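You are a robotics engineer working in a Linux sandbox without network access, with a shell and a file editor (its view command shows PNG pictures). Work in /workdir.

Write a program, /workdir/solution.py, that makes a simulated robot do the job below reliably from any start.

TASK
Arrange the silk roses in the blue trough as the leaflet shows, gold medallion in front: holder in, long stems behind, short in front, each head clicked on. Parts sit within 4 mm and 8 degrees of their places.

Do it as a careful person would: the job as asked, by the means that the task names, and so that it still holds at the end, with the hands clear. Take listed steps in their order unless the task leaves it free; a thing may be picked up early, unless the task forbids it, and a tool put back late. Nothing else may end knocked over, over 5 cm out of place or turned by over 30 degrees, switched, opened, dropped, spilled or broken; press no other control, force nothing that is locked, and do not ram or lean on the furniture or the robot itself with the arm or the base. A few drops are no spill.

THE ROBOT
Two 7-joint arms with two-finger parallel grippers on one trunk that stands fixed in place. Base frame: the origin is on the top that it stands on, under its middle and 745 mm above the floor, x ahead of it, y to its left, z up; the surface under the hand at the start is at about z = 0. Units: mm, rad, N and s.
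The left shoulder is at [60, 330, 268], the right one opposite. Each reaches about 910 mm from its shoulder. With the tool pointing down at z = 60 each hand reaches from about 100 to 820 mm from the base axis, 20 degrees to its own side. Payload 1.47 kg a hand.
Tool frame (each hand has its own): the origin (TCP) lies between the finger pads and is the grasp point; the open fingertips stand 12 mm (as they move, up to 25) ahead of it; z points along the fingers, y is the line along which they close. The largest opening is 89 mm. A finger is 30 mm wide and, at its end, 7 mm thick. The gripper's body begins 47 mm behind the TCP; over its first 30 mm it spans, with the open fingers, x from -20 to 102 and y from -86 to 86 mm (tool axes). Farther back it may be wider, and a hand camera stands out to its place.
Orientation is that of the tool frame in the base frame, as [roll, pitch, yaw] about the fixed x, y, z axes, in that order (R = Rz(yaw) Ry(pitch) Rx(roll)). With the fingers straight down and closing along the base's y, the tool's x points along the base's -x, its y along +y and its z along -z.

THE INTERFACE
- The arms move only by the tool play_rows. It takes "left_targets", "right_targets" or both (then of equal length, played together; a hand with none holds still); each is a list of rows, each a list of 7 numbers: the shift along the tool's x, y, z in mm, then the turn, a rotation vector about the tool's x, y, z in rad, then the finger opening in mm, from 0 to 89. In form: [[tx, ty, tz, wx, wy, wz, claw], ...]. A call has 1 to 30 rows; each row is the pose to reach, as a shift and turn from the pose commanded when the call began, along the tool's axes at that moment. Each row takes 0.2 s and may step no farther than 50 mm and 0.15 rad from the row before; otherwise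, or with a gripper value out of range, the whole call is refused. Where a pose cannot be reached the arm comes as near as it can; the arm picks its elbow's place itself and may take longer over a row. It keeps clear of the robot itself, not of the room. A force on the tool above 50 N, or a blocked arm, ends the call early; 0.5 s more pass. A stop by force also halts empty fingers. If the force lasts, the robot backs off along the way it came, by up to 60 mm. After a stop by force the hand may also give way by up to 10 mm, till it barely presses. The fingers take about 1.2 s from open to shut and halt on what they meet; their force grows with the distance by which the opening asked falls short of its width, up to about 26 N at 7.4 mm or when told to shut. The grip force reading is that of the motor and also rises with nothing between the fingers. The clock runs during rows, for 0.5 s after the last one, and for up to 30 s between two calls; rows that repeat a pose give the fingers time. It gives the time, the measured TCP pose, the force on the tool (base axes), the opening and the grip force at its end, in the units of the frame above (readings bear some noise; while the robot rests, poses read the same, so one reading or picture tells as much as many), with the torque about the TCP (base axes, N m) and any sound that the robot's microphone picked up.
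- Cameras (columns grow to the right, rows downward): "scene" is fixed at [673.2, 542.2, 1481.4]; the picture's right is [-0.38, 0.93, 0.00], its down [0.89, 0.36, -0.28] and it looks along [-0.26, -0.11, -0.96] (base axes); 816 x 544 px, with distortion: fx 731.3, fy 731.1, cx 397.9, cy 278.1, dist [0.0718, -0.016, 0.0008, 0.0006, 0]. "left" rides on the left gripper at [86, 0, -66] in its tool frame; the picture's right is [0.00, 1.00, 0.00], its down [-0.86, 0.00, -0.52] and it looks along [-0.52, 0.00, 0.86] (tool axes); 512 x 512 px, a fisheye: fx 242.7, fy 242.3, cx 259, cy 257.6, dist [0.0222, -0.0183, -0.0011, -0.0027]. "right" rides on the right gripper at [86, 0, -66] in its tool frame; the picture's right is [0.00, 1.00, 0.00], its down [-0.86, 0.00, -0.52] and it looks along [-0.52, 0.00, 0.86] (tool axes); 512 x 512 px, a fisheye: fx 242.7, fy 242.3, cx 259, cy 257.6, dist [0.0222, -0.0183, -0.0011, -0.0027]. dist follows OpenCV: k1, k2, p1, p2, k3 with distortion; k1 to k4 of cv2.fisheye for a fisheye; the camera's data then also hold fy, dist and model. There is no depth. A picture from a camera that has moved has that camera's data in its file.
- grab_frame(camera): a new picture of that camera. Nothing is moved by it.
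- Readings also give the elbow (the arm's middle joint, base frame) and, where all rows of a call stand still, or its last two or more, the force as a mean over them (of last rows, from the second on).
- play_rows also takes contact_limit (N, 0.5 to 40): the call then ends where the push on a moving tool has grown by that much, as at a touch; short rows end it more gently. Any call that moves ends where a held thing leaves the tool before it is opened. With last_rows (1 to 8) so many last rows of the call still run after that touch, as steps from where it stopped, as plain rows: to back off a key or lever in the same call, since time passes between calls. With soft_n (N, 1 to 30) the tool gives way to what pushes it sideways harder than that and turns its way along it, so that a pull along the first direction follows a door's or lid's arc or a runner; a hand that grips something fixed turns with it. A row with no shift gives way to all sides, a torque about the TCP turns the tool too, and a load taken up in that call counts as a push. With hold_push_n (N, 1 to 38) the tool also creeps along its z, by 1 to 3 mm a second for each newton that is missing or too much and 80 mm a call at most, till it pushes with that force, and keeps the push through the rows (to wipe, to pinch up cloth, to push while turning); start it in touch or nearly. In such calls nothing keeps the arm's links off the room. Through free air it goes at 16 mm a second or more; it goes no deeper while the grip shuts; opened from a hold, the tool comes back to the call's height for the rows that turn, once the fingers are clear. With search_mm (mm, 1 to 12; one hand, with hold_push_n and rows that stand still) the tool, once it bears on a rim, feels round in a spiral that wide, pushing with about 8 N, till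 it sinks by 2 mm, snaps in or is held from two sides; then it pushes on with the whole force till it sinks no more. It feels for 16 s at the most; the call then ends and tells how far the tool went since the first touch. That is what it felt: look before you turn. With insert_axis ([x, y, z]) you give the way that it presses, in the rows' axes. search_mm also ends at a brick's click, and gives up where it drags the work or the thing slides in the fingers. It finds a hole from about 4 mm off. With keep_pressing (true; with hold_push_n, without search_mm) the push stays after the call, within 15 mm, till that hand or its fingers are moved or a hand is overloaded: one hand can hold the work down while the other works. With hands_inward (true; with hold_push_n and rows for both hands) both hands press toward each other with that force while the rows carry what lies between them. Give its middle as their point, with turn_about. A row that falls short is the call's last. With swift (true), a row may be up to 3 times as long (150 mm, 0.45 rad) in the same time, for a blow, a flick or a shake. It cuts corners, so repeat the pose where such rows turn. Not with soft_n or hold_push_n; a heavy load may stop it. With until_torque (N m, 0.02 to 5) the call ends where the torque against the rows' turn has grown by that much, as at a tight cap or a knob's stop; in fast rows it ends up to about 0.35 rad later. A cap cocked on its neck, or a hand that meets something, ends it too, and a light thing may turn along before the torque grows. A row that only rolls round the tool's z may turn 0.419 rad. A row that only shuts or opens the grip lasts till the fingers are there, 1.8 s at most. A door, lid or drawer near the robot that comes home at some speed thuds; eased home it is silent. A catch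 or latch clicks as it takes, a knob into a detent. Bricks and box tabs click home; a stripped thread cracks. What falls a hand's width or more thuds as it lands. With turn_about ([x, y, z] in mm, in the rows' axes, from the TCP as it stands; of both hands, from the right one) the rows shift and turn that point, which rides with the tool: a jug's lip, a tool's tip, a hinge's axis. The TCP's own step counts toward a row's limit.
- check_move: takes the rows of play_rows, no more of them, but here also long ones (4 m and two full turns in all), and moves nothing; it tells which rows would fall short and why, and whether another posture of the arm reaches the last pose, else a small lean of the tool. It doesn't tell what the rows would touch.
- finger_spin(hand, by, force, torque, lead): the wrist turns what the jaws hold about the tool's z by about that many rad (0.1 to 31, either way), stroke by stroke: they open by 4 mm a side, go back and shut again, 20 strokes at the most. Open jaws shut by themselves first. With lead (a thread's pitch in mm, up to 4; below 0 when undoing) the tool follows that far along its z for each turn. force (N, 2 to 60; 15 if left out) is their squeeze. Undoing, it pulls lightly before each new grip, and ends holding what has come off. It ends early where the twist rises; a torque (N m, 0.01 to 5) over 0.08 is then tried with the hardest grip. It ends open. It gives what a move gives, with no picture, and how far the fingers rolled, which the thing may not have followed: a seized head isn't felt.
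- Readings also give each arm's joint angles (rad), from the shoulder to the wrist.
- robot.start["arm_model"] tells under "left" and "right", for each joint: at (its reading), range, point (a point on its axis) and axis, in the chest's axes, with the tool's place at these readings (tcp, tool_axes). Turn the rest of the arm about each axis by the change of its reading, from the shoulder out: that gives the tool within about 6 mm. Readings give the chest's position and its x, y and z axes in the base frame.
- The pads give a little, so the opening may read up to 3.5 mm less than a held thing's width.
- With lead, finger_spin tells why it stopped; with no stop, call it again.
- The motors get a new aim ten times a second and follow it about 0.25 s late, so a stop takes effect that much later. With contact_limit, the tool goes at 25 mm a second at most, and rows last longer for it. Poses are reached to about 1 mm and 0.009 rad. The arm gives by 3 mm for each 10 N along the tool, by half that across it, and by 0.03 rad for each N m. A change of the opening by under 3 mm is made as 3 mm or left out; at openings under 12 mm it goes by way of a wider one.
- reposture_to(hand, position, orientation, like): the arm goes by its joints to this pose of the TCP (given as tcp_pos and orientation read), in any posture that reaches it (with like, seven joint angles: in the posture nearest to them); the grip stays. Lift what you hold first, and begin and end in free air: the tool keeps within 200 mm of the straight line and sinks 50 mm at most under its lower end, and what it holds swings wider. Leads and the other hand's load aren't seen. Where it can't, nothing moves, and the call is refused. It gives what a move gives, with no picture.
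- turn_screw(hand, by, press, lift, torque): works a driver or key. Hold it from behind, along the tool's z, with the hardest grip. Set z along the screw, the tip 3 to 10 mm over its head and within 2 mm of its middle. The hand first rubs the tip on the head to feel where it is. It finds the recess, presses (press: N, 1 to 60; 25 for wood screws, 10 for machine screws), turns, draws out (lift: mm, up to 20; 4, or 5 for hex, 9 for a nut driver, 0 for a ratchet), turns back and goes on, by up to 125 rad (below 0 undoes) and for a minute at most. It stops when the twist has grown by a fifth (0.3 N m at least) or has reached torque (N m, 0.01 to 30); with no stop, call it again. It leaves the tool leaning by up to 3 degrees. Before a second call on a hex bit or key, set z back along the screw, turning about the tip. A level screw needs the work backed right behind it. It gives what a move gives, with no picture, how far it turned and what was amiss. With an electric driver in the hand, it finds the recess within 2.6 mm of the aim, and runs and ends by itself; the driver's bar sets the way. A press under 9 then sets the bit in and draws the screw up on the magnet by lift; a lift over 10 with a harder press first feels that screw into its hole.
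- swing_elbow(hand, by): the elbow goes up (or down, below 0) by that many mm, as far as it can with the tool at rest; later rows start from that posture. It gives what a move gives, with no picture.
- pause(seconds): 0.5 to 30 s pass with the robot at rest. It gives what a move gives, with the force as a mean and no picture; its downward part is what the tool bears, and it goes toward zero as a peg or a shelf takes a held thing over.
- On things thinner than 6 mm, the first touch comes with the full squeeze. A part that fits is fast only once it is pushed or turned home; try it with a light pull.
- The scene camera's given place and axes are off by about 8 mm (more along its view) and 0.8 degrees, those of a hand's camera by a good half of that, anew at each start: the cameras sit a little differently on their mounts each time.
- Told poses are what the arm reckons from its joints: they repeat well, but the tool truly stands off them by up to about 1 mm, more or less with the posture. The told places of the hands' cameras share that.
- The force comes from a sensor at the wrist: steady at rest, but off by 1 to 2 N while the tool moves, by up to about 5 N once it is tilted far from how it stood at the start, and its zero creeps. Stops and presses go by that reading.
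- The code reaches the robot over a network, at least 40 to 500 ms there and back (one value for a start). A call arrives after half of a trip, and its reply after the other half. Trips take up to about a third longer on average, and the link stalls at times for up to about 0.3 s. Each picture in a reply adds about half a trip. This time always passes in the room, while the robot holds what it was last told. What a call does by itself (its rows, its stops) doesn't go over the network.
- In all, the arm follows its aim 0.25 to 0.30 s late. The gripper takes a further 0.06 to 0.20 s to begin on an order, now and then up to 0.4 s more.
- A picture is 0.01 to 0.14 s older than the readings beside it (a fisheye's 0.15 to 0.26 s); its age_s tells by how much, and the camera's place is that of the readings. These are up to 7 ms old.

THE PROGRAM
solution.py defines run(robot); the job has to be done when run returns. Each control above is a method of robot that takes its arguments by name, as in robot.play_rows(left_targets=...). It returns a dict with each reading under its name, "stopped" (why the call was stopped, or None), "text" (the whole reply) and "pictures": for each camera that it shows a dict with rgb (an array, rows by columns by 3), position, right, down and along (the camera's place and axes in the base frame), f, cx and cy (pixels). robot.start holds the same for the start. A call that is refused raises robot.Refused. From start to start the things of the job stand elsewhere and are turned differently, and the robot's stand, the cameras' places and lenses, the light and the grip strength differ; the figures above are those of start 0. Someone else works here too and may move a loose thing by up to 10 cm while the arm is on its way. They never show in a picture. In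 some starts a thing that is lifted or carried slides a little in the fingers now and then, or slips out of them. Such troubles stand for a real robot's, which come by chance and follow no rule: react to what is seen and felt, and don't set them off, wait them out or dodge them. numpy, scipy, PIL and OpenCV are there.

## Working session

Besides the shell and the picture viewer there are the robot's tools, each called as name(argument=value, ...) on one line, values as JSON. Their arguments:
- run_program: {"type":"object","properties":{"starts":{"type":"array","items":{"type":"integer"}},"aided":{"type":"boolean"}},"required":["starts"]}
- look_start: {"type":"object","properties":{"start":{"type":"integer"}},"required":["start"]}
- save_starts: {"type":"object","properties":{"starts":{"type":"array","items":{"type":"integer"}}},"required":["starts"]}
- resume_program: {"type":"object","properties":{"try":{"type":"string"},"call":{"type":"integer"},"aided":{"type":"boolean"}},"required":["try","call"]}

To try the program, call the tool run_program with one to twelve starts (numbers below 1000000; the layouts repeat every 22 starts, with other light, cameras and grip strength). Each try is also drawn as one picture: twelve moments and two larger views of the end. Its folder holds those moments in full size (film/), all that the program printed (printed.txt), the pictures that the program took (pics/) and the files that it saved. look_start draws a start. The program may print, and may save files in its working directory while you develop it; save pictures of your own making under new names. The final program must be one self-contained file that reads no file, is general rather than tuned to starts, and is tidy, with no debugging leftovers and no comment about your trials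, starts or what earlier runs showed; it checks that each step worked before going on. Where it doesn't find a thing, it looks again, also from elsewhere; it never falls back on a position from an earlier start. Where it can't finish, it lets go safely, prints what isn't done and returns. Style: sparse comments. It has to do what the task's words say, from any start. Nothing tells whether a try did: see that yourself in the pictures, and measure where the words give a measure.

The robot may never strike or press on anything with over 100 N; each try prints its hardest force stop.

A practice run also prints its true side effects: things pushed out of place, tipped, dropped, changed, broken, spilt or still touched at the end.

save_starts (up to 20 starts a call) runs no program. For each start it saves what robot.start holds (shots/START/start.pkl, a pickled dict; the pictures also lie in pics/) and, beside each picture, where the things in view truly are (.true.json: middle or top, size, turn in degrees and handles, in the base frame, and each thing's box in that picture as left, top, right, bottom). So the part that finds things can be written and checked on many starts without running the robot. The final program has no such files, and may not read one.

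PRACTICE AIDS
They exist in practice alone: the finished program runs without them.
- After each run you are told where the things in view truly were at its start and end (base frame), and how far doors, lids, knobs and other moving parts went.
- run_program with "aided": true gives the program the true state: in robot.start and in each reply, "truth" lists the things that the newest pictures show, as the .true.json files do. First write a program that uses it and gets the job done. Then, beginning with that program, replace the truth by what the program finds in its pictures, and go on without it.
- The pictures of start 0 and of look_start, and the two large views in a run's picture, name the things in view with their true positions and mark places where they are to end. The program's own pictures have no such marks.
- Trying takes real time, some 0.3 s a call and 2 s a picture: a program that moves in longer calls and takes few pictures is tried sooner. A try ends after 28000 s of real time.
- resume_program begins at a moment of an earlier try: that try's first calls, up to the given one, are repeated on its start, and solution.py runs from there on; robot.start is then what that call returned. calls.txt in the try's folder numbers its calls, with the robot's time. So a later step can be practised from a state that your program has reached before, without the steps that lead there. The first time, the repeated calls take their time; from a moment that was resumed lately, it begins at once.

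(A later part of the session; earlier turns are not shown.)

```bash
cd /workdir && cat dev/build.sh && wc -l dev/motion.py dev/vision.py dev/job.py && cat dev/job.py
```

```text
cd /workdir
{ cat dev/motion.py; echo; echo; cat dev/vision.py; echo; echo; cat dev/job.py; for f in "$@"; do cat dev/$f.py; done; } > solution.py
python -c "import solution" && wc -l solution.py
  172 dev/motion.py
  380 dev/vision.py
  775 dev/job.py
 1327 total
# Holes are numbered as in HOLES; the odd ones are in the back row, away from the medallion.
STEMS = {3: "long", 5: "long", 1: "long", 2: "short", 4: "short", 0: "short"}
HEADS = {0: "pink", 2: "yellow", 4: "pink", 1: "white", 3: "red", 5: "white"}
GRASP = {"long": 119.0, "short": 92.0}
ASKEW = math.radians(20)
CRUISE = 275.0
LENS = np.array([86.0, 0.0, -66.0])
STATIONS = (0, 217, 1.3), (1, 217, -1.4), (1, 165, 1.4), (2, 165, 0), (2, 217, 1.3), (0, 165, -1.3)


def hand(claw):
    """Boxes (low and high corner, in the tool's axes) round the fingers, links, body, camera and wrist."""
    halves = (16 + claw / 2, 58 + claw / 3, 55, 25, 55)
    spans = ((-16, 16, 26), (-9, 9, -25), (-26, 32, -47), (30, 114, -62), (-55, 55, -115))
    return np.array([[[low, -half, -330], [high, half, front]] for half, (low, high, front) in zip(halves, spans)])


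def around(step, turns):
    """Offsets in a plane, from the middle outward."""
    grid = box(*[np.arange(-turns, turns + 1)] * 2, [0]) @ [[1, 0, 0], [0.5, 0.87, 0], [0, 0, 0]]
    offsets = [step * p for p in grid if np.linalg.norm(p) < turns + 0.1]
    return sorted(offsets, key=lambda p: math.hypot(p[0], 1.1 * p[1]))


def grips(stem):
    """Tool poses that bring the fingertips' lowest edge to a fallen stem's axis. The first one lets it be stood up."""
    others = itertools.product((0, 0.25, -0.25, 0.45, -0.45), (0, 0.35, -0.35, 0.7, -0.7),
                               (83, 24, LENGTH[stem.kind] - 14, 9), (0, PI))
    for roll, lean, along, side in ((0, np.clip(stem.lean - 0.6, 0, 1), 83, PI), *others):
        R = spin(bearing(stem.R[:, 2])) @ Rot.from_euler("yx", [lean, roll]).as_matrix() @ down(side)
        grasp = stem.point([0, 0, along])
        if R[2, 0] > -0.4 and 15 * abs(roll) < max(grasp[2] - BOARD - 2, 1):
            yield grasp - R @ [np.clip(-45 * R[2, 0], -15, 15), 0, 26], R


class Job:
    def __init__(self, robot):
        self.robot, self.arm = robot, Arm(robot, "left")
        self.mount = np.zeros(6)
        self.board = self.grid = self.trough = self.holder = self.view = None
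        self.held = self.width = self.taken = None
        self.stems, self.heads, self.loose, self.sockets = {}, {}, [], []
        self.chosen, self.gripped = [], []
        self.filled = self.dropped = self.firm = False
        self.surveys = 0
        self.troubles = Trouble, robot.Refused, ValueError, cv2.error

    # Moving and looking

    def look(self):
        return View(self.robot.grab_frame(camera="left")["pictures"]["left"], self.arm, self.mount)

    def postures(self, p, R):
        return [q for q in self.arm.chain.postures(p, R) if q[5] * self.arm.wrist > 0]

    def reaches(self, p, R):
        return bool(self.postures(p, R))

    def strain(self, p, heading):
        """How far the last joint is turned at this pose."""
        return min((abs(q[6]) for q in self.postures(p, down(heading))), default=PI)

    def obstacles(self):
        handle = Thing("handle", self.trough.p, self.trough.R)
        return np.vstack([thing.cloud() for thing in (*self.loose, *self.placed(), *self.sockets, self.trough, handle)])

    def clear(self, p, R, heights=(0,), margin=5):
        """Whether the hand keeps off all known things, at this pose raised by each of the heights."""
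        points, boxes = ((self.obstacles() - p) @ R)[:, None], hand(self.arm.claw)
        return not any((abs(points - z * R[2] - boxes.mean(1)) < np.ptp(boxes, axis=1) / 2 + margin).all(2).any()
                       for z in heights)

    def room(self, p, R, margin=5):
        """Whether the hand can come straight down to this pose. It chooses the wrist's posture for that."""
        forearm = (p - 330 * R[:, 2] - self.board.p) @ self.board.R[:, 1]
        if forearm < 205 - margin and self.clear(p, R, range(7, 170, 20), margin):
            for _ in range(2):
                if self.reaches(p, R) and self.reaches(at(p, CRUISE), R):
                    return True
                self.arm.wrist *= -1
        return False

    def rise(self, z=CRUISE, gently=0):
        if gently:
            self.arm.shift(gently * UP, step=6)
        for _ in range(3):
            if self.arm.p[2] < z - 5:
                self.arm.shift((z - self.arm.p[2]) * UP, step=25)
        if self.held:
            self.holding()

    def fly(self, *poses):
        """Go over the things to the first of these poses that is in reach."""
        for p, R in sorted(poses, key=lambda pose: not self.reaches(*pose)):
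            if self.arm.travel(p, R):
                return
            if self.held:
                self.holding()
            if self.arm.stopped:
                raise Trouble("the arm met something on its way")
        raise Trouble("a place is out of reach")

    def hover(self, p, headings, ahead=0.0):
        """Fly to one of these headings, with the point ahead of the TCP at p."""
        self.fly(*[(p - ahead * way(a), down(a)) for a in headings])

    def ease(self, p, R=None, step=8, limit=4):
        if not self.arm.move(p, R, step=step, contact_limit=limit):
            raise Trouble("the hand touched something")

    def spot_board(self):
        """Find the work board from high up. Its y axis points back toward the arm."""
        chain, views = self.arm.chain, []
        self.rise(360)
        self.surveys += 1
        for turn in (0.3, -0.2, -0.7):
            self.hover(at(chain.shoulder + (300 + 30 * self.surveys) * way(turn), 360), (PI, 2.5, 3.8))
            views.append(self.look())
        grid = Grid(Thing("table", at(chain.shoulder + 300 * way(0), 0)), 1400, 1600, 8)
        board = find_outline(views, grid, "board", (760, 320, BOARD))
        if board is None:
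            raise Trouble("the board isn't seen")
        self.board = board.moved(0, spin(PI * (board.R[:, 1] @ (board.p - chain.shoulder) > 0)), board.p)
        self.grid, chain.ahead = Grid(self.board, 1000, 420, 2), -self.board.R[:, 1]

    def survey(self, reach=340):
        """Pictures along a zigzag over the board, from other places each time."""
        self.rise()
        self.surveys += 1
        xs, y = np.linspace(-reach, reach, round(reach / 75) + 1 + self.surveys % 2), 20 * ((self.surveys + 1) % 3) - 50
        views = []
        for k, x in enumerate(xs[::-1] if (self.arm.p - self.board.p) @ self.board.R[:, 0] > 0 else xs):
            p = self.board.point([x, y + 30 * (-1) ** k, CRUISE])
            self.hover(p, self.board.yaw + PI / 2 + np.array([0, -0.65, 0.65]))
            views.append(self.look())
        return views

    def lengthwise(self, thing):
        return thing.yaw % PI + np.array([0, PI])

    def nearer_first(self, headings):
        return sorted(headings, key=lambda a: abs(wrap(a - self.arm.yaw)))

    def place(self, hole):
        return at(self.trough.point(HOLES[hole]), TOP)

    def placed(self):
        return [thing.on(self.trough) for thing in (*self.stems.values(), *self.heads.values())]

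    def in_hand(self):
        return [self.held.on(self.arm)] if self.held else []

    def refit_trough(self, views, trough, blurs=(3, 1)):
        things = [thing.on(trough) for thing in (*self.stems.values(), *self.heads.values())] + self.in_hand()
        cover = "filled trough" if self.filled else "trough"
        return fit(without(views, things), cover, trough, (9, 9, 0, 0, 0, 0.2), blurs=blurs)

    def track(self):
        """Find the trough again from where the hand is. True if it is where it was."""
        self.view = self.look()
        seen = self.refit_trough([self.view], self.trough)
        if seen.share > 0.8 and np.abs(seen.point(HOLES) - self.trough.point(HOLES)).max() < 3.5:
            return True
        seen = self.refit_trough([self.view], seen, (5, 2, 1))
        self.trough = seen if seen.share > 0.8 else self.spot_trough(self.survey(200))
        return False

    def approach(self, go):
        """Make a move that depends on the trough's place, till the trough is found where it was."""
        for _ in range(4):
            go()
            if self.held:
                self.holding()
            if self.track():
                return
        raise Trouble("the trough doesn't stay put")

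    def spot_trough(self, views):
        seen = find_outline(views, self.grid, "trough", (210, 105, 82))
        if seen is None:
            raise Trouble("the trough isn't seen")
        if self.trough and seen.R[:, 0] @ self.trough.R[:, 0] < 0:
            seen = seen.moved(0, spin(PI), seen.p)
        return self.refit_trough(nearest(views, seen.p, 2), seen, (5, 2, 1))

    def tool_pose(self, target):
        """The pose of the tool that brings the held thing to target."""
        R = target.R @ self.held.R.T
        return target.p - R @ self.held.p, R

    def take(self, thing, width):
        self.arm.grip(0)
        if abs(self.arm.gap - width) > 3.5:
            self.arm.grip(min(89, width + 25))
            raise Trouble(f"the grip missed ({thing.kind})")
        held, pads = thing.seen_from(self.arm), np.array([1, 0, 1])
        self.held = Thing(held.kind, held.p * pads, turning(held.R[:, 2], held.R[:, 2] * pads) @ held.R)
        self.width, self.taken = width, Thing("tool", self.arm.p, self.arm.R)

    def lift(self, z=CRUISE):
        """Raise what was gripped. If it is caught, a light and steady pull eases it out."""
        arm = self.arm
        free, rest = arm.p[2] + 22, arm.force[2]
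        arm.shift(25 * UP, step=6, contact_limit=5)
        for _ in range(40):
            if arm.p[2] > free:
                return self.rise(z)
            arm.shift(np.clip(3 - 0.3 * (rest - arm.force[2]), 0, 3) * UP, settle=12)
        self.release(self.width + 12)
        raise Trouble("it is caught")

    def holding(self):
        if self.arm.gap < 0.6 * self.width:
            kind, self.held, self.dropped = self.held.kind, None, True
            raise Trouble(f"it slipped out of the fingers ({kind})")

    def release(self, claw):
        self.arm.grip(claw)
        self.held = None

    def lower(self):
        """Lower the held thing onto the board, let go and rise."""
        arm = self.arm
        lowest = self.held.on(arm).cloud()[:, 2].min()
        if arm.shift((BOARD + 20 - lowest) * UP, step=12, contact_limit=3):
            arm.shift(-36 * UP, step=2, contact_limit=2)
        self.release(min(89, self.width + 20))
        self.rise(gently=40)

    def lay_down(self):
        """Lay the held stem on another, free part of the board, where there is room to take it again."""
        stem = self.held.on(self.arm)
        taken = np.vstack([self.obstacles(), self.held.on(self.taken).middle()])[:, :2]
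        places = self.board.point(box((0, 45, -45, 90, -90), (-100, -70, -125), [BOARD + 9]))
        for p, a in itertools.product(places, self.board.yaw + PI / 4 * np.array([0, 4, 1, 3, 5, 7, 2, 6])):
            laid = lying(p, way(a), [stem.kind])[1]
            tool = self.tool_pose(Thing(stem.kind, laid.p, spin(a - bearing(stem.R[:, 2])) @ stem.R))
            if (all(np.linalg.norm(taken - end[:2], axis=1).min() > 35 for end in (laid.p, p, 2 * p - laid.p))
                    and self.room(*next(grips(laid)), 12) and self.room(*tool)):
                self.fly((at(tool[0], CRUISE), tool[1]))
                self.lower()
                return laid
        raise Trouble("there is no free place on the board")

    def set_down(self):
        """Put a head back on its pin, a stem on a free place and the holder where it stood."""
        self.rise(CRUISE + 30)
        if self.held.kind in LENGTH:
            return self.lay_down()
        p, R = self.taken.p, self.taken.R
        self.hover(at(p, CRUISE), [self.taken.yaw])
        self.ease(p + 25 * UP, R, step=20)
        self.arm.move(p - 2 * UP, R, step=2, contact_limit=3)
        self.release(self.width + 22)

    # Trough and holder

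    def prepare(self):
        """Find trough and holder, calibrate the camera on the holder's holes, and find the front."""
        self.arm.grip(89)
        self.spot_board()
        self.arm.wrist = -1
        views = self.survey()
        self.holder = self.spot_holder(views)
        for _ in range(4):
            sights = []
            for k, z, aside in STATIONS:
                heading = bearing(self.holder.p - self.arm.chain.shoulder) + 1.1 + 2 * k
                self.hover(at(self.holder.p - 70 * way(heading + aside), z), heading + np.array([0, 0.4, -0.4]))
                view = self.look()
                match = match_holes(view, TOP - 27, 0.15)
                if match:
                    sights.append((view, *match))
                    self.holder = match[0]
            if len(sights) > 4:
                mount, self.holder, error = calibrate(sights)
                if error < 0.5:
                    break
            else:
                self.holder = self.spot_holder(self.survey())
        else:
            raise Trouble("the camera couldn't be calibrated")
        self.mount = mount
        self.trough = self.spot_trough([view.place(mount) for view in views])
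        self.overlook()
        self.find_front()

    def find_front(self):
        """Look at the trough's far side: it bears the medallion, or it is plain blue and is the back."""
        if self.trough.R[:, 1] @ (self.trough.p - self.arm.chain.shoulder) > 0:
            self.trough = self.trough.moved(0, spin(PI), self.trough.p)
        middle, plain = self.trough.point(box(np.arange(-6, 7, 2), [-52], np.arange(54, 67, 2))), 0
        headings = self.trough.yaw - PI / 2 + np.array([0, 0.5, -0.5, 1, -1])
        for aside in (0, 50, -50, 90, -90):
            self.hover(self.trough.point([aside, -150, 215]), headings, LENS[0])
            view = self.look()
            gold, blue = (np.nan_to_num(view.sample(COVER[cover](view), middle)).mean() for cover in ("gold", "trough"))
            if gold > 0.3:
                return
            plain += blue > 0.6
            if plain == 2:
                self.trough = self.trough.moved(0, spin(PI), self.trough.p)
                return
        raise Trouble("the medallion isn't seen")

    def spot_holder(self, views):
        matches = [(span(view.p, match[0].p), match[0]) for view in views
                   for match in [match_holes(view, TOP - 27, 0.15)] if match]
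        if not matches:
            raise Trouble("the holder isn't seen")
        return min(matches, key=lambda match: match[0])[1]

    def overlook(self):
        """Measure the empty trough from straight above."""
        self.rise(215)
        self.approach(lambda: self.hover(at(self.trough.p, 215), self.lengthwise(self.trough), 60))
        self.trough = self.refit_trough([self.view], self.trough)
< truncated lines 326-470 >
                stem = Thing(kind, at(self.place(hole), FLOOR), spin(yaw), TOP - FLOOR)
                self.stems[hole] = stem.seen_from(self.trough)
                return True
            if not touched or foot[2] > TOP + 0.5:
                # The touch tells how far along the stem, or else along the line of sight, the foot is.
                ray, touched = self.held.R[:, 2] if self.firm else self.held.p - LENS, True
                foot = self.held.p + ray * (TOP - foot[2]) / (arm.R @ ray)[2]
                self.held = Thing(kind, foot, turning(self.held.R[:, 2], self.pinch() - foot) @ self.held.R)
            level = self.held.on(arm).p[2] + 2.5
            arm.shift(2.5 * UP)
        return False

    def put_stem(self, hole, turn=0):
        """Put the held stem into a hole, its leaves turned by so much from the trough's length."""
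        def over(goal, z):
            return self.tool_pose(Thing(self.held.kind, at(goal, z), self.trough.R @ spin(turn)))

        self.approach(lambda: self.fly(over(self.place(hole), 200)))
        goal = self.spot_hole(self.view, hole)
        # Held aslant, the stem shows its pitch badly in a picture, so the grip is trusted at first.
        self.firm = self.held.R[2, 2] > -0.95
        for rings, sag in ((1, 12), (2, 3), (3, 3)):
            for _ in range(2):
                self.ease(*over(goal, TOP + 28), step=12)
                before, goal = self.held, self.sight(hole, sag)
                if np.linalg.norm(before.p - self.held.p) < 2:
                    break
            if self.peck(hole, goal, self.trough.yaw + turn, rings):
                return
        raise Trouble("the stem doesn't go into its hole")

    def measure(self, view, hole, *turns):
        """The stem in a hole as a view shows it, tried with these turns; None if it isn't seen there."""
        stem = self.stems[hole].on(self.trough)
        things = [thing for thing in self.placed() if span(thing.p, stem.p) > 10] + self.in_hand()
        view.hide([part for thing in things for part in thing.parts()], 2)
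        guesses = [stem.moved(0, spin(turn), stem.p) for turn in turns]
        seen = max((fit([view], "stem on holder", guess, (2, 2, 0, 0, 0, 0.3)) for guess in guesses),
                   key=lambda seen: seen.gain)
        return seen if seen.share > 0.5 and span(seen.p, stem.p) < 9 else None

    def check_stem(self, hole):
        """Look down on a stem in its hole, and turn it if its leaves don't run along the trough."""
        arm = self.arm
        for turns in (3, 2, 1, 0):
            self.rise(225)
            arm.move(at(self.place(hole), 225) - LENS[0] * way(arm.yaw))
            stem = self.measure(self.look(), hole, 0, PI / 3, -PI / 3)
            if stem is None:
                del self.stems[hole]
                raise Trouble("the stem isn't in its hole")
            self.stems[hole] = stem.seen_from(self.trough)
            error = wrap(self.trough.yaw - stem.yaw, PI)
            if not turns or abs(error) < 0.075:
                return
            above, headings = at(stem.p, 225), self.lengthwise(self.trough) - np.sign(error) * ASKEW - error
            self.hover(above, sorted(headings, key=lambda a: max(self.strain(above, a), self.strain(above, a + error))))
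            self.ease(at(stem.p, FLOOR + GRASP[stem.kind]))
            arm.grip(0)
            arm.move(arm.p, down(arm.yaw + error), contact_limit=6)
            arm.grip(24)

    def study_fallen(self, stem):
        """A fallen stem's pose, from three sides."""
        middle, views = stem.middle(), []
        above = max(235, middle[2] + 110)
        for turn in (0.5, 2.6, 4.7):
            self.rise(above)
            self.hover(at(middle, above), bearing(stem.R[:, 2]) + turn + np.array([0, 0.4, -0.4]))
            for z in np.arange(middle[2] + 100, 220, 25):
                if self.clear(at(middle, z - 5), self.arm.R, range(0, 100, 20)):
                    self.ease(at(middle, z), step=20)
                    break
            views.append(self.look())
        grid = Grid(Thing("board", at(middle, 0)), 200, 200, 2)
        found = find_fallen(views, grid, self.trough, self.loose + self.placed(), [stem.kind], [stem])
        if not found or found[0].share < 0.65:
            raise Trouble("the stem isn't where it was")
        return found[0]

    def grip_fallen(self, stem):
        """Take a fallen stem by the first grip that has room and hasn't been tried."""
        arm = self.arm
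        for margin, (p, R) in itertools.product((5, 0), grips(stem)):
            if all(span(p + 26 * R[:, 2], tried) > 8 for tried in self.gripped) and self.room(p, R, margin):
                break
        else:
            raise Trouble("there is no room for the hand at the stem")
        self.gripped.append(p + 26 * R[:, 2])
        self.rise()
        self.fly((at(p, CRUISE), R))
        self.ease(p + 45 * UP, R, step=15)
        self.ease(p + 14 * UP, R, step=8)
        arm.move(p - 9 * UP, R, step=2, contact_limit=3)
        if arm.p[2] > p[2] - 1.5:
            raise Trouble("the fingers don't get down beside the stem")
        self.take(stem, 8)
        self.gripped = []
        self.lift(CRUISE + 30)

    def stand_up(self, stem, hole):
        """Take a fallen stem aslant, if need be after moving it to a free place, and put it in with a tilted hand."""
        for _ in range(3):
            self.arm.grip(16)
            self.grip_fallen(self.study_fallen(stem))
            if self.held.R[2, 2] < -0.7:
                for turn in sorted(np.arange(16) * PI / 8, key=lambda a: abs(wrap(a, PI))):
                    upright = Thing(stem.kind, at(self.place(hole), FLOOR), self.trough.R @ spin(turn))
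                    if self.room(*self.tool_pose(upright)):
                        self.put_stem(hole, turn)
                        self.rise()
                        self.arm.wrist = -1
                        return self.hover(at(upright.p, CRUISE), self.lengthwise(self.trough), LENS[0])
                raise Trouble("there is no room for the hand at the hole")
            stem = self.lay_down()
        raise Trouble("the stem can't be taken so that it will stand up")

    def tries(self, thing):
        return sum(span(thing.middle(), p) < 20 for p in self.chosen)

    def choose(self, kind):
        """The next thing of a kind: what lies on the trough comes first, what lies or has failed before comes last."""
        if not any(thing.kind == kind for thing in self.loose):
            self.take_stock()
        things = [thing for thing in self.loose if thing.kind == kind]
        if not things:
            raise Trouble("none is seen")
        thing = min(things, key=lambda thing: (
            not within(self.trough, thing.middle(), 0), self.tries(thing), thing.lean > 0.1,
            span(thing.p, self.trough.p)))
        self.chosen.append(thing.middle())
        self.loose.remove(thing)
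        return thing

    def plant(self, hole):
        stem = self.choose(STEMS[hole])
        if stem.lean > 0.1 or within(self.trough, stem.p, 15) or self.tries(stem) > 2:
            self.stand_up(stem, hole)
        else:
            self.pick_stem(stem, hole)
            self.put_stem(hole)
        self.check_stem(hole)

    def take_stock(self):
        self.arm.grip(89)
        views, self.loose = self.survey(), []
        for colour in sorted(set(HEADS.values())):
            wanted = sum(HEADS[hole] == colour and hole not in self.heads for hole in HEADS)
            self.loose += find_heads(views, Grid(self.board, 760, 300, 2), self.trough, colour)[:wanted]
        self.loose += find_standing(views, self.grid, self.trough)
        known = self.loose + self.placed()
        missing = [kind for kind in LENGTH for _ in range(3 - sum(thing.kind == kind for thing in known))]
        if missing:
            self.loose += find_fallen(views, self.grid, self.trough, known, sorted(set(missing)))[:len(missing)]

    # Heads

    def pick_head(self, head):
        arm = self.arm
        self.rise()
        arm.claw = 70
        heading = min(head.yaw + np.array([0, 0.7, -0.7, PI / 2, PI]), key=lambda a: (
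            not self.clear(at(head.p, 57), down(a)), not self.reaches(at(head.p, 240), down(a))))
        self.hover(at(head.p, CRUISE), [heading])
        for z in (140, 100):
            self.ease(at(head.p, z), down(heading), step=20)
            view, before = self.look(), head
            head = fit([view], head.kind, head, (9, 9, 0, 0, 0, 0), blurs=(5, 2, 1))
            if head.share < 0.8 or shade(view, head) != head.kind:
                raise Trouble("the head isn't where it was")
        if span(before.p, head.p) > 4:
            raise Trouble("the head has moved")
        self.ease(at(head.p, 57), down(heading))
        self.take(head, 48.5)
        self.lift()

    def put_head(self, hole):
        arm, kind = self.arm, self.held.kind
        seat = FLOOR + LENGTH[STEMS[hole]] + 21
        self.approach(lambda: self.hover(at(self.stems[hole].on(self.trough).p, CRUISE),
                                         self.trough.yaw + self.held.yaw + np.array([0, PI, 0.7, -0.7])))
        goal, R = (self.measure(self.view, hole, 0) or self.stems[hole].on(self.trough)).p, arm.R.copy()
        upright = lambda p, z: Thing(kind, at(p, z), down(bearing(R[:, 0])) @ self.held.R)
        outward = at(goal - arm.chain.shoulder, 0) / span(goal, arm.chain.shoulder)
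        self.ease(*self.tool_pose(upright(goal, seat + 22)), step=12)
        level, highest = seat + 18, seat + 8
        for offset in around(1.7, 1) + around(1.7, 3):
            self.aim(upright(goal + R @ offset, level))
            arm.shift((seat - 6 - level) * UP, step=2.5, contact_limit=3)
            self.holding()
            z = self.held.on(arm).p[2]
            highest = max(highest, z)
            if z < highest - 2:
                arm.shift(-9 * (UP + 0.3 * outward), step=2, contact_limit=17)
                if "snap" in arm.text:
                    arm.move(*self.tool_pose(upright(self.place(hole), self.held.on(arm).p[2] + 0.5)), contact_limit=8)
                    self.release(64)
                    self.heads[hole] = Thing(kind, at(self.place(hole), seat + 2.5)).seen_from(self.trough)
                    return
            level = highest + 3
            arm.shift((level - self.held.on(arm).p[2]) * UP)
        raise Trouble("the head doesn't click on")

    def spot_head(self, views, hole):
        head = self.heads[hole].on(self.trough)
        others = [self.heads[other].on(self.trough) for other in self.heads if other != hole]
        seen = fit(without(views, others), head.kind, head, (4, 4, 0, 0, 0, 0))
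        if seen.share < 0.6 or span(seen.p, head.p) > 10:
            del self.heads[hole]
            raise Trouble(f"the {head.kind} head isn't on its stem")
        return seen

    def crown(self, hole):
        self.pick_head(self.choose(HEADS[hole]))
        self.put_head(hole)
        self.rise(self.arm.p[2] + 55)
        self.spot_head([self.look()], hole)

    def straighten(self):
        """Look the roses over from two sides, and draw those that lean upright with the fingertips."""
        arm = self.arm
        for rounds in (3, 2, 1, 0):
            self.rise(330)
            arm.grip(0)
            views = []
            for heading in self.nearer_first(self.lengthwise(self.trough)):
                self.hover(at(self.trough.p, 330), heading + np.array([0, 0.4, -0.4]), LENS[0])
                views.append(self.look())
            heads = {hole: self.spot_head(views, hole) for hole in list(self.heads)}
            offsets = {hole: at(head.p - self.place(hole), 0) for hole, head in heads.items()}
            common = np.clip(np.median([np.zeros(3), *offsets.values()], 0), -1.5, 1.5)
            leaning = [hole for hole, offset in offsets.items()
                       if max(span(offset, common), np.linalg.norm(offset) - 1) > (3.2 if rounds else 4)]
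            if not leaning:
                return
            for hole in leaning if rounds else []:
                top = heads[hole].p + 35.5 * UP
                self.ease(at(top, CRUISE), step=20)
                self.ease(top + 8 * UP)
                arm.shift(-14 * UP, step=1, contact_limit=1.5)
                arm.shift(common - offsets[hole] - UP, step=1.5)
                self.rise(gently=10)
        raise Trouble("a rose still leans")

    # The whole job

    def attempt(self, name, step, done=lambda: False, tries=4):
        for _ in range(tries):
            try:
                step()
                return True
            except self.troubles as trouble:
                print(f"{name}: {trouble}")
                self.recover()
                self.loose, self.arm.wrist = [], -1
                if done():
                    return True
        return False

    def recover(self):
        for let_go in (self.set_down, self.set_down, self.lower):
            try:
                if self.held:
                    let_go()
                return self.rise()
            except self.troubles as trouble:
                print(f"letting go: {trouble}")

    def recheck(self, hole):
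        self.rise()
        self.arm.grip(24)
        self.hover(at(self.place(hole), CRUISE), self.nearer_first(self.lengthwise(self.trough)), LENS[0])
        self.check_stem(hole)

    def plant_all(self):
        for tries in (6, 4):
            for hole, kind in STEMS.items():
                if hole not in self.stems:
                    self.attempt(f"{kind} stem", lambda: self.plant(hole), lambda: hole in self.stems, tries)
            for hole in list(self.stems) if self.dropped else []:
                self.attempt("checking a stem", lambda: self.recheck(hole), lambda: hole not in self.stems, 2)
            self.dropped = False

    def crown_all(self):
        self.loose = []
        for hole, colour in HEADS.items():
            if hole in self.stems:
                self.attempt(f"{colour} head", lambda: self.crown(hole))
        if not self.attempt("looking the roses over", self.straighten, tries=2):
            print("not done: the roses may lean")

    def park_right(self):
        right = Arm(self.robot, "right")
        if right.p[1] > -250:
            right.move(at(right.p, max(right.p[2], 330)))
            right.move(np.array([480, -380, 380]), down(PI / 2), step=40)

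    def run(self):
        self.park_right()
        if (self.attempt("finding the trough", self.prepare) and self.attempt("holder", self.put_holder)
                and self.attempt("holder's seat", self.check_holder)):
            self.plant_all()
            self.crown_all()
        else:
            print("not done: holder")
        for wanted, done, name in ((STEMS, self.stems, "stem"), (HEADS, self.heads, "head")):
            for hole in sorted(set(wanted) - set(done)):
                print(f"not done: {wanted[hole]} {name} in place {hole}")
        self.rise(330)


def run(robot):
    Job(robot).run()
```

```bash
cd /workdir && sed -n 315,475p dev/job.py
```

```text
        self.rise(215)
        self.approach(lambda: self.hover(at(self.trough.p, 215), self.lengthwise(self.trough), 60))
        self.trough = self.refit_trough([self.view], self.trough)

    def pick_holder(self):
        arm = self.arm
        arm.grip(89)
        self.overlook()
        for _ in range(6):
            self.hover(at(self.holder.p, 215), self.lengthwise(self.holder))
            before = self.holder
            self.ease(at(before.p, 150), step=20)
            match = match_holes(self.look(), TOP - 27, 0.04)
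            self.holder = match[0] if match else self.spot_holder(self.survey())
            if match and span(before.p, self.holder.p) < 1.5:
                break
            self.rise(215)
        else:
            raise Trouble("the holder doesn't stay put")
        heading = arm.yaw + wrap(self.holder.yaw - arm.yaw, PI)
        arm.claw = 40
        self.ease(at(self.holder.p, 115), down(heading), step=15)
        self.ease(at(self.holder.p, 81), down(heading))
        self.take(Thing("holder", self.holder.p, spin(heading)), 10)
        self.lift(228)

    def put_holder(self):
        arm = self.arm
        self.pick_holder()
        for _ in range(2):
            self.track()
            self.hover(at(self.trough.p, 228), self.nearer_first(self.lengthwise(self.trough)))
            level = lambda p, z: Thing("holder", at(p, z), spin(arm.yaw + wrap(self.trough.yaw - arm.yaw, PI)))
            for z in (150, 135):
                self.holding()
                seen = fit([self.look()], "holder", self.held.on(arm), (3, 1, 5, 0.01, 0.03, 0.05), arm.R, arm.p)
                self.held = seen.seen_from(arm)
                arm.move(*self.tool_pose(level(self.trough.p, z)), step=10, contact_limit=5)
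            for offset in around(2.2, 1):
                self.aim(level(self.trough.p + offset, 135), 5)
                if arm.shift(-16 * UP, step=3, contact_limit=5):
                    arm.shift(-46 * UP, step=5, contact_limit=6)
                self.holding()
                if self.held.on(arm).p[2] < TOP + 15:
                    self.release(40)
                    self.filled = True
                    return self.rise(215)
                arm.shift((135 - self.held.on(arm).p[2]) * UP, step=8)
            self.rise(228)
            self.hover(at(self.holder.p, 228), self.lengthwise(self.holder))
        raise Trouble("the holder doesn't go into the trough")

    def check_holder(self):
        self.arm.grip(89)
        for turn in (0, 1, -1):
            self.approach(lambda: self.hover(at(self.trough.p, 215), self.lengthwise(self.trough) + turn, 40))
            match = match_holes(self.view, TOP, 0.025)
            if match and span(match[0].p, self.trough.p) < 6:
                return
        raise Trouble("the holder doesn't sit in the trough")

    # Stems

    def pick_stem(self, stem, hole):
        arm, length = self.arm, LENGTH[stem.kind]
        goal, foot = self.place(hole), stem.p[2]
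        self.rise()
        facing = stem.yaw + PI * (way(stem.yaw) @ way(self.board.yaw + 1) < 0)
        self.hover(at(stem.p, 230), facing + np.array([0.8, 0.8 + PI, -0.8, PI - 0.8]))
        arm.grip(24)
        views = [self.look()]
        stem = self.study(views, stem)

        def merit(a):
            pick, put = down(stem.yaw + a), down(self.trough.yaw + a)
            return (not self.clear(at(stem.p, foot + GRASP[stem.kind]), pick),
                    not (self.reaches(at(goal, 310), put) and self.reaches(at(stem.p, 230), pick)))

        heading = stem.yaw + min((ASKEW, PI - ASKEW, -ASKEW, PI + ASKEW), key=merit)
        self.hover(at(stem.p, 230), [heading])
        self.ease(at(stem.p, foot + length + 42), down(heading), step=15)
        views.append(self.look())
        seen = self.study(views, stem)
        if span(seen.p, stem.p) > 4 or seen.kind != stem.kind:
            raise Trouble("the stem has moved")
        heading += wrap(seen.yaw - stem.yaw, PI)
        self.ease(at(seen.p, seen.p[2] + length + 30), down(heading))
        self.ease(at(seen.p, seen.p[2] + GRASP[stem.kind]), down(heading))
        self.take(Thing(seen.kind, seen.p, seen.R), 8)
        self.sockets.append(Thing("socket", at(seen.p, BOARD)))
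        self.lift(GRASP[stem.kind] + 160)

    def study(self, views, stem):
        """A standing stem's length, place and heading, from close by."""
        guesses = [Thing(kind, stem.p, spin(stem.yaw + turn), stem.sunk) for kind in LENGTH for turn in (0, PI)]
        doubt = (4, 4, 0.5 * len(views) - 0.5, 0, 0, 0.3)
        seen = max((fit(views, "stem", guess, doubt) for guess in guesses), key=lambda seen: seen.gain)
        if seen.share < 0.75:
            raise Trouble("the stem isn't where it was")
        return seen

    def spot_hole(self, view, hole):
        spots = [spot for spot in view.hit(view.holes(), TOP) if span(spot, self.place(hole)) < 7]
        return spots[0] if spots else self.place(hole)

    def pinch(self):
        """Where the pads hold the stem, in the tool's axes."""
        return self.held.point([0, 0, (15 * UP - self.held.p) @ self.held.R[:, 2]])

    def sight(self, hole, sag):
        """Measure the held stem and the hole under it in one picture. A firm grip is trusted up to so much sag."""
        arm, view = self.arm, self.look()
        self.holding()
        spot = self.spot_hole(view, hole)
        view.hide([part for thing in self.placed() for part in thing.parts()], 2)
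        view.hide([arm.p + box((-16, 16), (-9, 9), (-25, 28)) @ arm.R.T, spot + ring(5, 0)], 1)
        stem, pivot = self.held.on(arm), arm.p + arm.R @ self.pinch()
        axes = np.column_stack([np.cross(stem.R[:, 2], arm.R[:, 1]), arm.R[:, 1], -stem.R[:, 2]])
        seen = fit([view], "stem on holder", stem, (0.5, 0.4, 2, 0.012, 0.03, 0.2), axes, pivot, (2, 1))
        self.firm = self.firm and (stem.p - seen.p) @ axes[:, 0] < sag
        if self.firm:
            seen = fit([view], "stem on holder", stem, (0, 0.4, 2, 0.012, 0, 0.2), axes, pivot, (2, 1))
        self.held = Thing(stem.kind, seen.p, seen.R @ spin(stem.yaw - seen.yaw)).seen_from(arm)
        return spot

    def aim(self, target, limit=3):
        """Bring the held thing to target, closing the gap that the first move leaves."""
        p, R = self.tool_pose(target)
        for _ in range(3):
            moved = self.arm.move(p, R, step=8, settle=1, contact_limit=limit)
            if not moved or span(self.held.on(self.arm).p, target.p) < 0.25:
                break

    def peck(self, hole, goal, yaw, rings):
        """Try the held stem at goal and round about it till it sinks in, and let go. False if it doesn't."""
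        arm, kind = self.arm, self.held.kind
        level, touched = TOP + 7, False
        for offset in [np.zeros(3)] + around(0.9, rings):
            self.aim(Thing(kind, at(goal + spin(arm.yaw) @ offset, level), spin(yaw)))
            arm.shift((TOP - 8 - level) * UP, step=2, contact_limit=2.5)
            if not arm.stopped:
                arm.shift((FLOOR - 7 - self.held.on(arm).p[2]) * UP, step=5, contact_limit=4)
            self.holding()
            foot = self.held.on(arm).p
            if foot[2] < TOP - 12:
                # The holder has some play in the trough; the stem draws it to the middle.
                arm.shift(self.place(hole) - goal, contact_limit=5)
                self.release(24)
                stem = Thing(kind, at(self.place(hole), FLOOR), spin(yaw), TOP - FLOOR)
                self.stems[hole] = stem.seen_from(self.trough)
                return True
            if not touched or foot[2] > TOP + 0.5:
                # The touch tells how far along the stem, or else along the line of sight, the foot is.
                ray, touched = self.held.R[:, 2] if self.firm else self.held.p - LENS, True
                foot = self.held.p + ray * (TOP - foot[2]) / (arm.R @ ray)[2]
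                self.held = Thing(kind, foot, turning(self.held.R[:, 2], self.pinch() - foot) @ self.held.R)
            level = self.held.on(arm).p[2] + 2.5
            arm.shift(2.5 * UP)
        return False

    def put_stem(self, hole, turn=0):
```

```bash
cd /workdir && cat dev/motion.py && cat dev/drop.py && cat dev/dbg.py
```

```text
"""Arrange the silk roses in the blue trough with the left arm and its camera. Units: mm, rad, N."""
import copy
import itertools
import math

import cv2
import numpy as np
from scipy.optimize import least_squares
from scipy.spatial.transform import Rotation as Rot

PI = math.pi
UP = np.array([0.0, 0.0, 1.0])


def wrap(a, period=2 * PI):
    return (a + period / 2) % period - period / 2


def way(a):
    return np.array([math.cos(a), math.sin(a), 0.0])


def at(p, z):
    return np.array([p[0], p[1], z], float)


def span(a, b):
    return math.hypot(a[0] - b[0], a[1] - b[1])


def down(yaw):
    """Tool axes with the fingers straight down and the camera's side toward yaw."""
    return np.column_stack([way(yaw), way(yaw - PI / 2), -UP])


def turning(a, b):
    """The shortest turn from direction a to direction b."""
    axis = np.cross(a, b)
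    return Rot.from_rotvec(axis / max(np.linalg.norm(axis), 1e-9) * math.atan2(np.linalg.norm(axis), a @ b)).as_matrix()


def bearing(d):
    return math.atan2(d[1], d[0])


class Trouble(Exception):
    pass


class Chain:
    """Kinematics of one arm, used to keep its elbow out of the room behind the robot."""

    def __init__(self, start, side):
        model, chest = start["arm_model"][side], np.array(start["chest position"])
        self.zero, self.limits = np.array(model["at"]), np.array(model["range"])
        self.points, self.tcp = np.array(model["point"]) + chest, np.array(model["tcp"]) + chest
        self.axes = np.array([a / np.linalg.norm(a) for a in np.array(model["axis"])])
        self.tool = np.array(model["tool_axes"]).T
        self.shoulder, self.ahead = self.points[0], way(0)

    def forward(self, q):
        R, t, points, axes = np.eye(3), np.zeros(3), [], []
        turns = Rot.from_rotvec(self.axes * (q - self.zero)[:, None]).as_matrix()
        for p, a, turn in zip(self.points, self.axes, turns):
            points.append(R @ p + t)
            axes.append(R @ a)
            t, R = t + R @ (p - turn @ p), R @ turn
        return R @ self.tcp + t, R @ self.tool, np.array(points), np.array(axes)

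    def solve(self, p, R, q):
        """Joint angles near q for a pose; None if there are none. The wrist rolls only for a tilted tool."""
        for _ in range(40):
            here, turned, points, axes = self.forward(q)
            error = np.r_[p - here, 300 * Rot.from_matrix(R @ turned.T).as_rotvec()]
            if np.linalg.norm(error) < 0.5:
                q = np.r_[q[:6], wrap(q[6])]
                room = np.minimum(q - self.limits[:, 0], self.limits[:, 1] - q)
                return q if room.min() > 0.05 and room[6] > 0.15 and q[3] > 0.6 else None
            J = np.vstack([np.cross(axes, here - points).T, 300 * axes.T])
            J[:, 4 if R[2, 2] < -0.98 else 2] = 0
            step = J.T @ np.linalg.solve(J @ J.T + 25 * np.eye(6), error)
            q = q + step / max(1.0, np.abs(step).max() / 0.3)
        return None

    def postures(self, p, R):
        """Postures for a pose that keep the camera off the robot's columns and the elbow forward."""
        if min(span(p + 90 * R[:, 0], column) for column in ((0, 0), self.shoulder)) < 110:
            return []
        outward = bearing(p - self.shoulder)
        roll = bearing(R[:, 0]) - outward
        found = []
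        for q5, q6, q7 in ((2.95, -1.2, roll - PI), (0.0, 1.2, roll)):
            for lean in (-0.35, 0.35):
                q = self.solve(p, R, np.array([-outward, lean, 0.0, 2.1, q5, q6, q7]))
                if q is not None and abs(q[2]) < 1.9:
                    found.append(q)
        return [q for q in found if ((self.forward(q)[2][2:4] - self.shoulder) @ self.ahead).min() > -175]

    def lowest(self, q0, q1):
        return min(self.forward(q0 + t * (q1 - q0))[0][2] for t in np.linspace(0, 1, 11))


class Arm:
    def __init__(self, robot, side):
        self.robot, self.side = robot, side
        self.chain = Chain(robot.start, side)
        self.read(robot.start)
        self.claw, self.wrist = 89.0, np.sign(self.q[5])

    def read(self, reply):
        get = lambda key: np.array(reply[f"{self.side}_{key}"], float)
        self.p, self.q, self.force = get("tcp_pos"), get("joint angles"), get("ft_force")
        self.R = Rot.from_euler("xyz", get("orientation")).as_matrix()
        self.yaw = bearing(self.R[:, 0])
        self.gap, self.text, self.stopped = float(get("finger_gap")), reply["text"], reply["stopped"]

    def play(self, rows, **options):
        rows = [[float(v) for v in row] + [float(self.claw)] for row in rows]
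        self.read(self.robot.play_rows(**{f"{self.side}_targets": rows}, **options))

    def shift(self, d, turn=(0, 0, 0), step=30, settle=0, **options):
        """Straight move by d (base axes). True if nothing stopped it."""
        d, turn = self.R.T @ np.asarray(d, float), np.asarray(turn, float)
        n = min(30 - settle, math.ceil(max(np.linalg.norm(d) / step, np.linalg.norm(turn) / 0.14, 1)))
        self.play([np.r_[d, turn] * min(k / n, 1) for k in range(1, n + settle + 1)], **options)
        return not self.stopped and "out of reach" not in self.text

    def move(self, p, R=None, **options):
        R = down(self.yaw) if R is None else R
        return self.shift(p - self.p, Rot.from_matrix(self.R.T @ R).as_rotvec(), **options)

    def grip(self, claw):
        self.claw = claw
        self.play([np.zeros(6)] * 2)

    def swing(self, q, floor, splits=3):
        """Go by the joints to posture q, in shorter hops where one would dip or is refused."""
        p, R = self.chain.forward(q)[:2]
        if not splits or self.chain.lowest(self.q, q) > floor - 12:
            try:
                self.read(self.robot.reposture_to(
                    hand=self.side, position=p.tolist(), like=q.tolist(),
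                    orientation=Rot.from_matrix(R).as_euler("xyz").tolist()))
                return not self.stopped and np.linalg.norm(self.p - p) < 15
            except self.robot.Refused:
                if not splits:
                    return False
        half = (self.q + q) / 2
        p, R = self.chain.forward(half)[:2]
        raised = self.chain.solve(at(p, max(p[2], floor)), R, half)
        return self.swing(half if raised is None else raised, floor, splits - 1) and self.swing(q, floor, splits - 1)

    def travel(self, p, R):
        """Go through free air to a pose, in a posture that keeps the elbow clear."""
        floor = min(self.p[2], p[2])
        cost = lambda q: (q[5] * self.wrist < 0, np.abs(q - self.q)[:4].max())
        for q in sorted(self.chain.postures(p, R), key=cost):
            if (q[5] * self.q[5] > 0 or self.turn_wrist()) and self.swing(q, floor):
                return True
            if self.stopped:
                break
        return False

    def turn_wrist(self):
        """Turn the wrist over, in the free air ahead. Turned over, it lets the elbow stay farther forward."""
        chain = self.chain
        options = chain.postures(chain.shoulder + 350 * chain.ahead + 60 * UP, down(bearing(chain.ahead) + PI / 2))
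        for sign in (np.sign(self.q[5]), -np.sign(self.q[5])):
            q = min((q for q in options if q[5] * sign > 0), key=lambda q: np.abs(q - self.q)[:4].max())
            if not self.swing(q, min(self.p[2], 280)):
                return False
        return True

_put_stem = Job.put_stem
def put_stem_(s, hole, turn=0):
    if not hasattr(s, 'rng'):
        s.rng = np.random.default_rng(int(abs(s.robot.start['left_tcp_pos'][0] * 1000 + s.robot.start['right_tcp_pos'][1] * 10)))
        s.drops = list(s.rng.choice(list(STEMS), 3, replace=False))
    if hole in s.drops and s.arm.R[2, 2] < -0.98:
        s.drops.remove(hole)
        f = s.rng.uniform(0, 0.9); z = s.arm.p[2]
        goal = at(s.place(hole), 200 + GRASP[s.held.kind])
        s.arm.move(s.arm.p + f * (goal - s.arm.p))
        note('DROP', hole, s.held.kind, 'f %.2f' % f, s.arm.p)
        s.arm.grip(13); s.arm.grip(0)
    return _put_stem(s, hole, turn)
Job.put_stem = put_stem_
Job.crown = lambda s, hole: s.heads.__setitem__(hole, Thing('red', [0, 0, 0]))
Job.straighten = lambda s: None
_ts = Job.take_stock
def ts(s):
    _ts(s)
    note('TRUE', [(t['name'][:5], t['centre'], t['tilt']) for l in LOG[-6:] for t in l['truth'] if 'stem' in t['name'] and 'holder' not in t['name'] and (t['tilt'] > 5)][-2:])
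Job.take_stock = ts


import json, pickle, traceback, sys as _sys
np.set_printoptions(precision=2, suppress=True, linewidth=200)
LOG = []; TXT = open('dbg.txt', 'w'); STATE = {'t': 0, 'truth': []}
def note(*a): print('%6.1f' % STATE['t'], *a, file=TXT, flush=True)
_read = Arm.read
def read(s, rep):
    _read(s, rep); STATE['t'] = rep['time_s']
    x = [l[:160] for l in rep['text'].split('\n') if not l.startswith(('right_', 'left_', 'chest', 'time', 'left joints', 'right joints')) and not any(k in l for k in ('picture', 'hardest press', 'stops so far'))]
    if x: note('  X', s.p, s.force, x)
Arm.read = read
def look(s):
    rep = s.robot.grab_frame(camera='left'); STATE['truth'] = rep.get('truth', [])
    f = _sys._getframe(1); tag = f.f_code.co_name + '<' + f.f_back.f_code.co_name
    LOG.append(dict(tag=tag, truth=STATE['truth'], p=s.arm.p.tolist(), R=s.arm.R.tolist(), yaw=s.arm.yaw, gap=s.arm.gap, t=STATE['t'], q=s.arm.q.tolist(), mount=s.mount.tolist(),
                    held=s.held and [s.held.kind, s.held.p.tolist(), s.held.R.tolist()], placed=[[t.kind, t.p.tolist(), t.R.tolist()] for t in s.placed()]))
    json.dump(LOG, open('log.json', 'w'))
    note('look', len(LOG) - 1, tag, s.arm.p, round(s.arm.yaw, 2), s.arm.gap)
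    return View(rep['pictures']['left'], s.arm, s.mount)
Job.look = look
def truth_of(t):
    key = {'long': 'rose stem', 'short': 'rose stem', 'trough': 'trough', 'holder': 'holder'}.get(t.kind, 'silk')
    c = t.point([0, 0, {'long': 64, 'short': 46.5, 'trough': 47, 'holder': -10}.get(t.kind, -10.5)])
    T = [u for u in STATE['truth'] if key in u['name']]
    if not T: return ''
    u = min(T, key=lambda u: np.linalg.norm(c - u['centre']))
    return 'err %s yaw %.1f tilt %.1f/%d' % (c - u['centre'], wrap(math.degrees(t.yaw) - u['yaw'], 360 if t.kind in LENGTH else 180), math.degrees(t.lean), u['tilt'])
_fit = fit
def fit(views, cover, thing, *a, **k):
    r = _fit(views, cover, thing, *a, **k); who = _sys._getframe(1).f_code.co_name
    if who not in ('<listcomp>', '<genexpr>') and not (who == 'best_fit' and (len(k.get('blurs')) == 1 or r.lean == 0 and r.share > 0.75)):
        note('  fit', who, r.kind, r.p, 'd', r.p - thing.p, 'dyaw %.1f share %.2f' % (math.degrees(wrap(r.yaw - thing.yaw)), r.share), truth_of(r))
    return r
def spy(name, show=lambda s, r: ''):
    f = getattr(Job, name)
    def g(s, *a, **k):
        r = f(s, *a, **k); note(name, show(s, r)); return r
    setattr(Job, name, g)
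spy('study', lambda s, r: '%s %s yaw %.1f share %.2f %s' % (r.kind, r.p, math.degrees(r.yaw), r.share, truth_of(r)))
spy('spot_board', lambda s, r: '%s %.1f %s' % (s.board.p, math.degrees(s.board.yaw), [(t['centre'], t['yaw']) for t in STATE['truth'] if 'board' in t['name']]))
spy('prepare', lambda s, r: '%s trough %s %.1f' % (s.mount * [1, 1, 1, 1e3, 1e3, 1e3], s.trough.p, math.degrees(s.trough.yaw)))
spy('sight', lambda s, r: 'hole %s held %s' % (r, s.held.p)); spy('spot_hole', lambda s, r: r)
spy('aim', lambda s, r: s.held.on(s.arm).p)
spy('take', lambda s, r: '%s %s gap %.1f' % (s.held.kind, s.held.p, s.arm.gap))
spy('take_stock', lambda s, r: [(t.kind, t.middle().round().tolist(), round(t.lean, 1)) for t in s.loose if t.kind in LENGTH] + [len(s.loose)])
spy('lift', lambda s, r: s.arm.force); spy('peck', lambda s, r: r); spy('put_stem'); spy('stand_up'); spy('put_head'); spy('put_holder')
_cal = calibrate
def calibrate(s):
    r = _cal(s); note('calibrate', len(s), r[0] * [1, 1, 1, 1e3, 1e3, 1e3], r[2], truth_of(r[1])); return r
_init = Trouble.__init__
Trouble.__init__ = lambda s, *a: (note('TROUBLE', *a), Exception.__init__(s, *a))[1]

spy('lay_down', lambda s, r: '%s %s %.0f' % (r.kind, r.middle(), math.degrees(bearing(r.R[:, 2]))))
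spy('study_fallen', lambda s, r: '%s %s %.0f lean %.0f share %.2f %s' % (r.kind, r.middle(), math.degrees(bearing(r.R[:, 2])), math.degrees(r.lean), r.share, truth_of(r)))
spy('grip_fallen', lambda s, r: 'tool z %s held z %s q %s' % (s.arm.R[:, 2], s.held.R[:, 2], s.arm.q))
_run = Job.run
def run_(s):
    try:
        _run(s)
    except Exception:
        note(traceback.format_exc()); print(traceback.format_exc())
    s.look()
Job.run = run_
```

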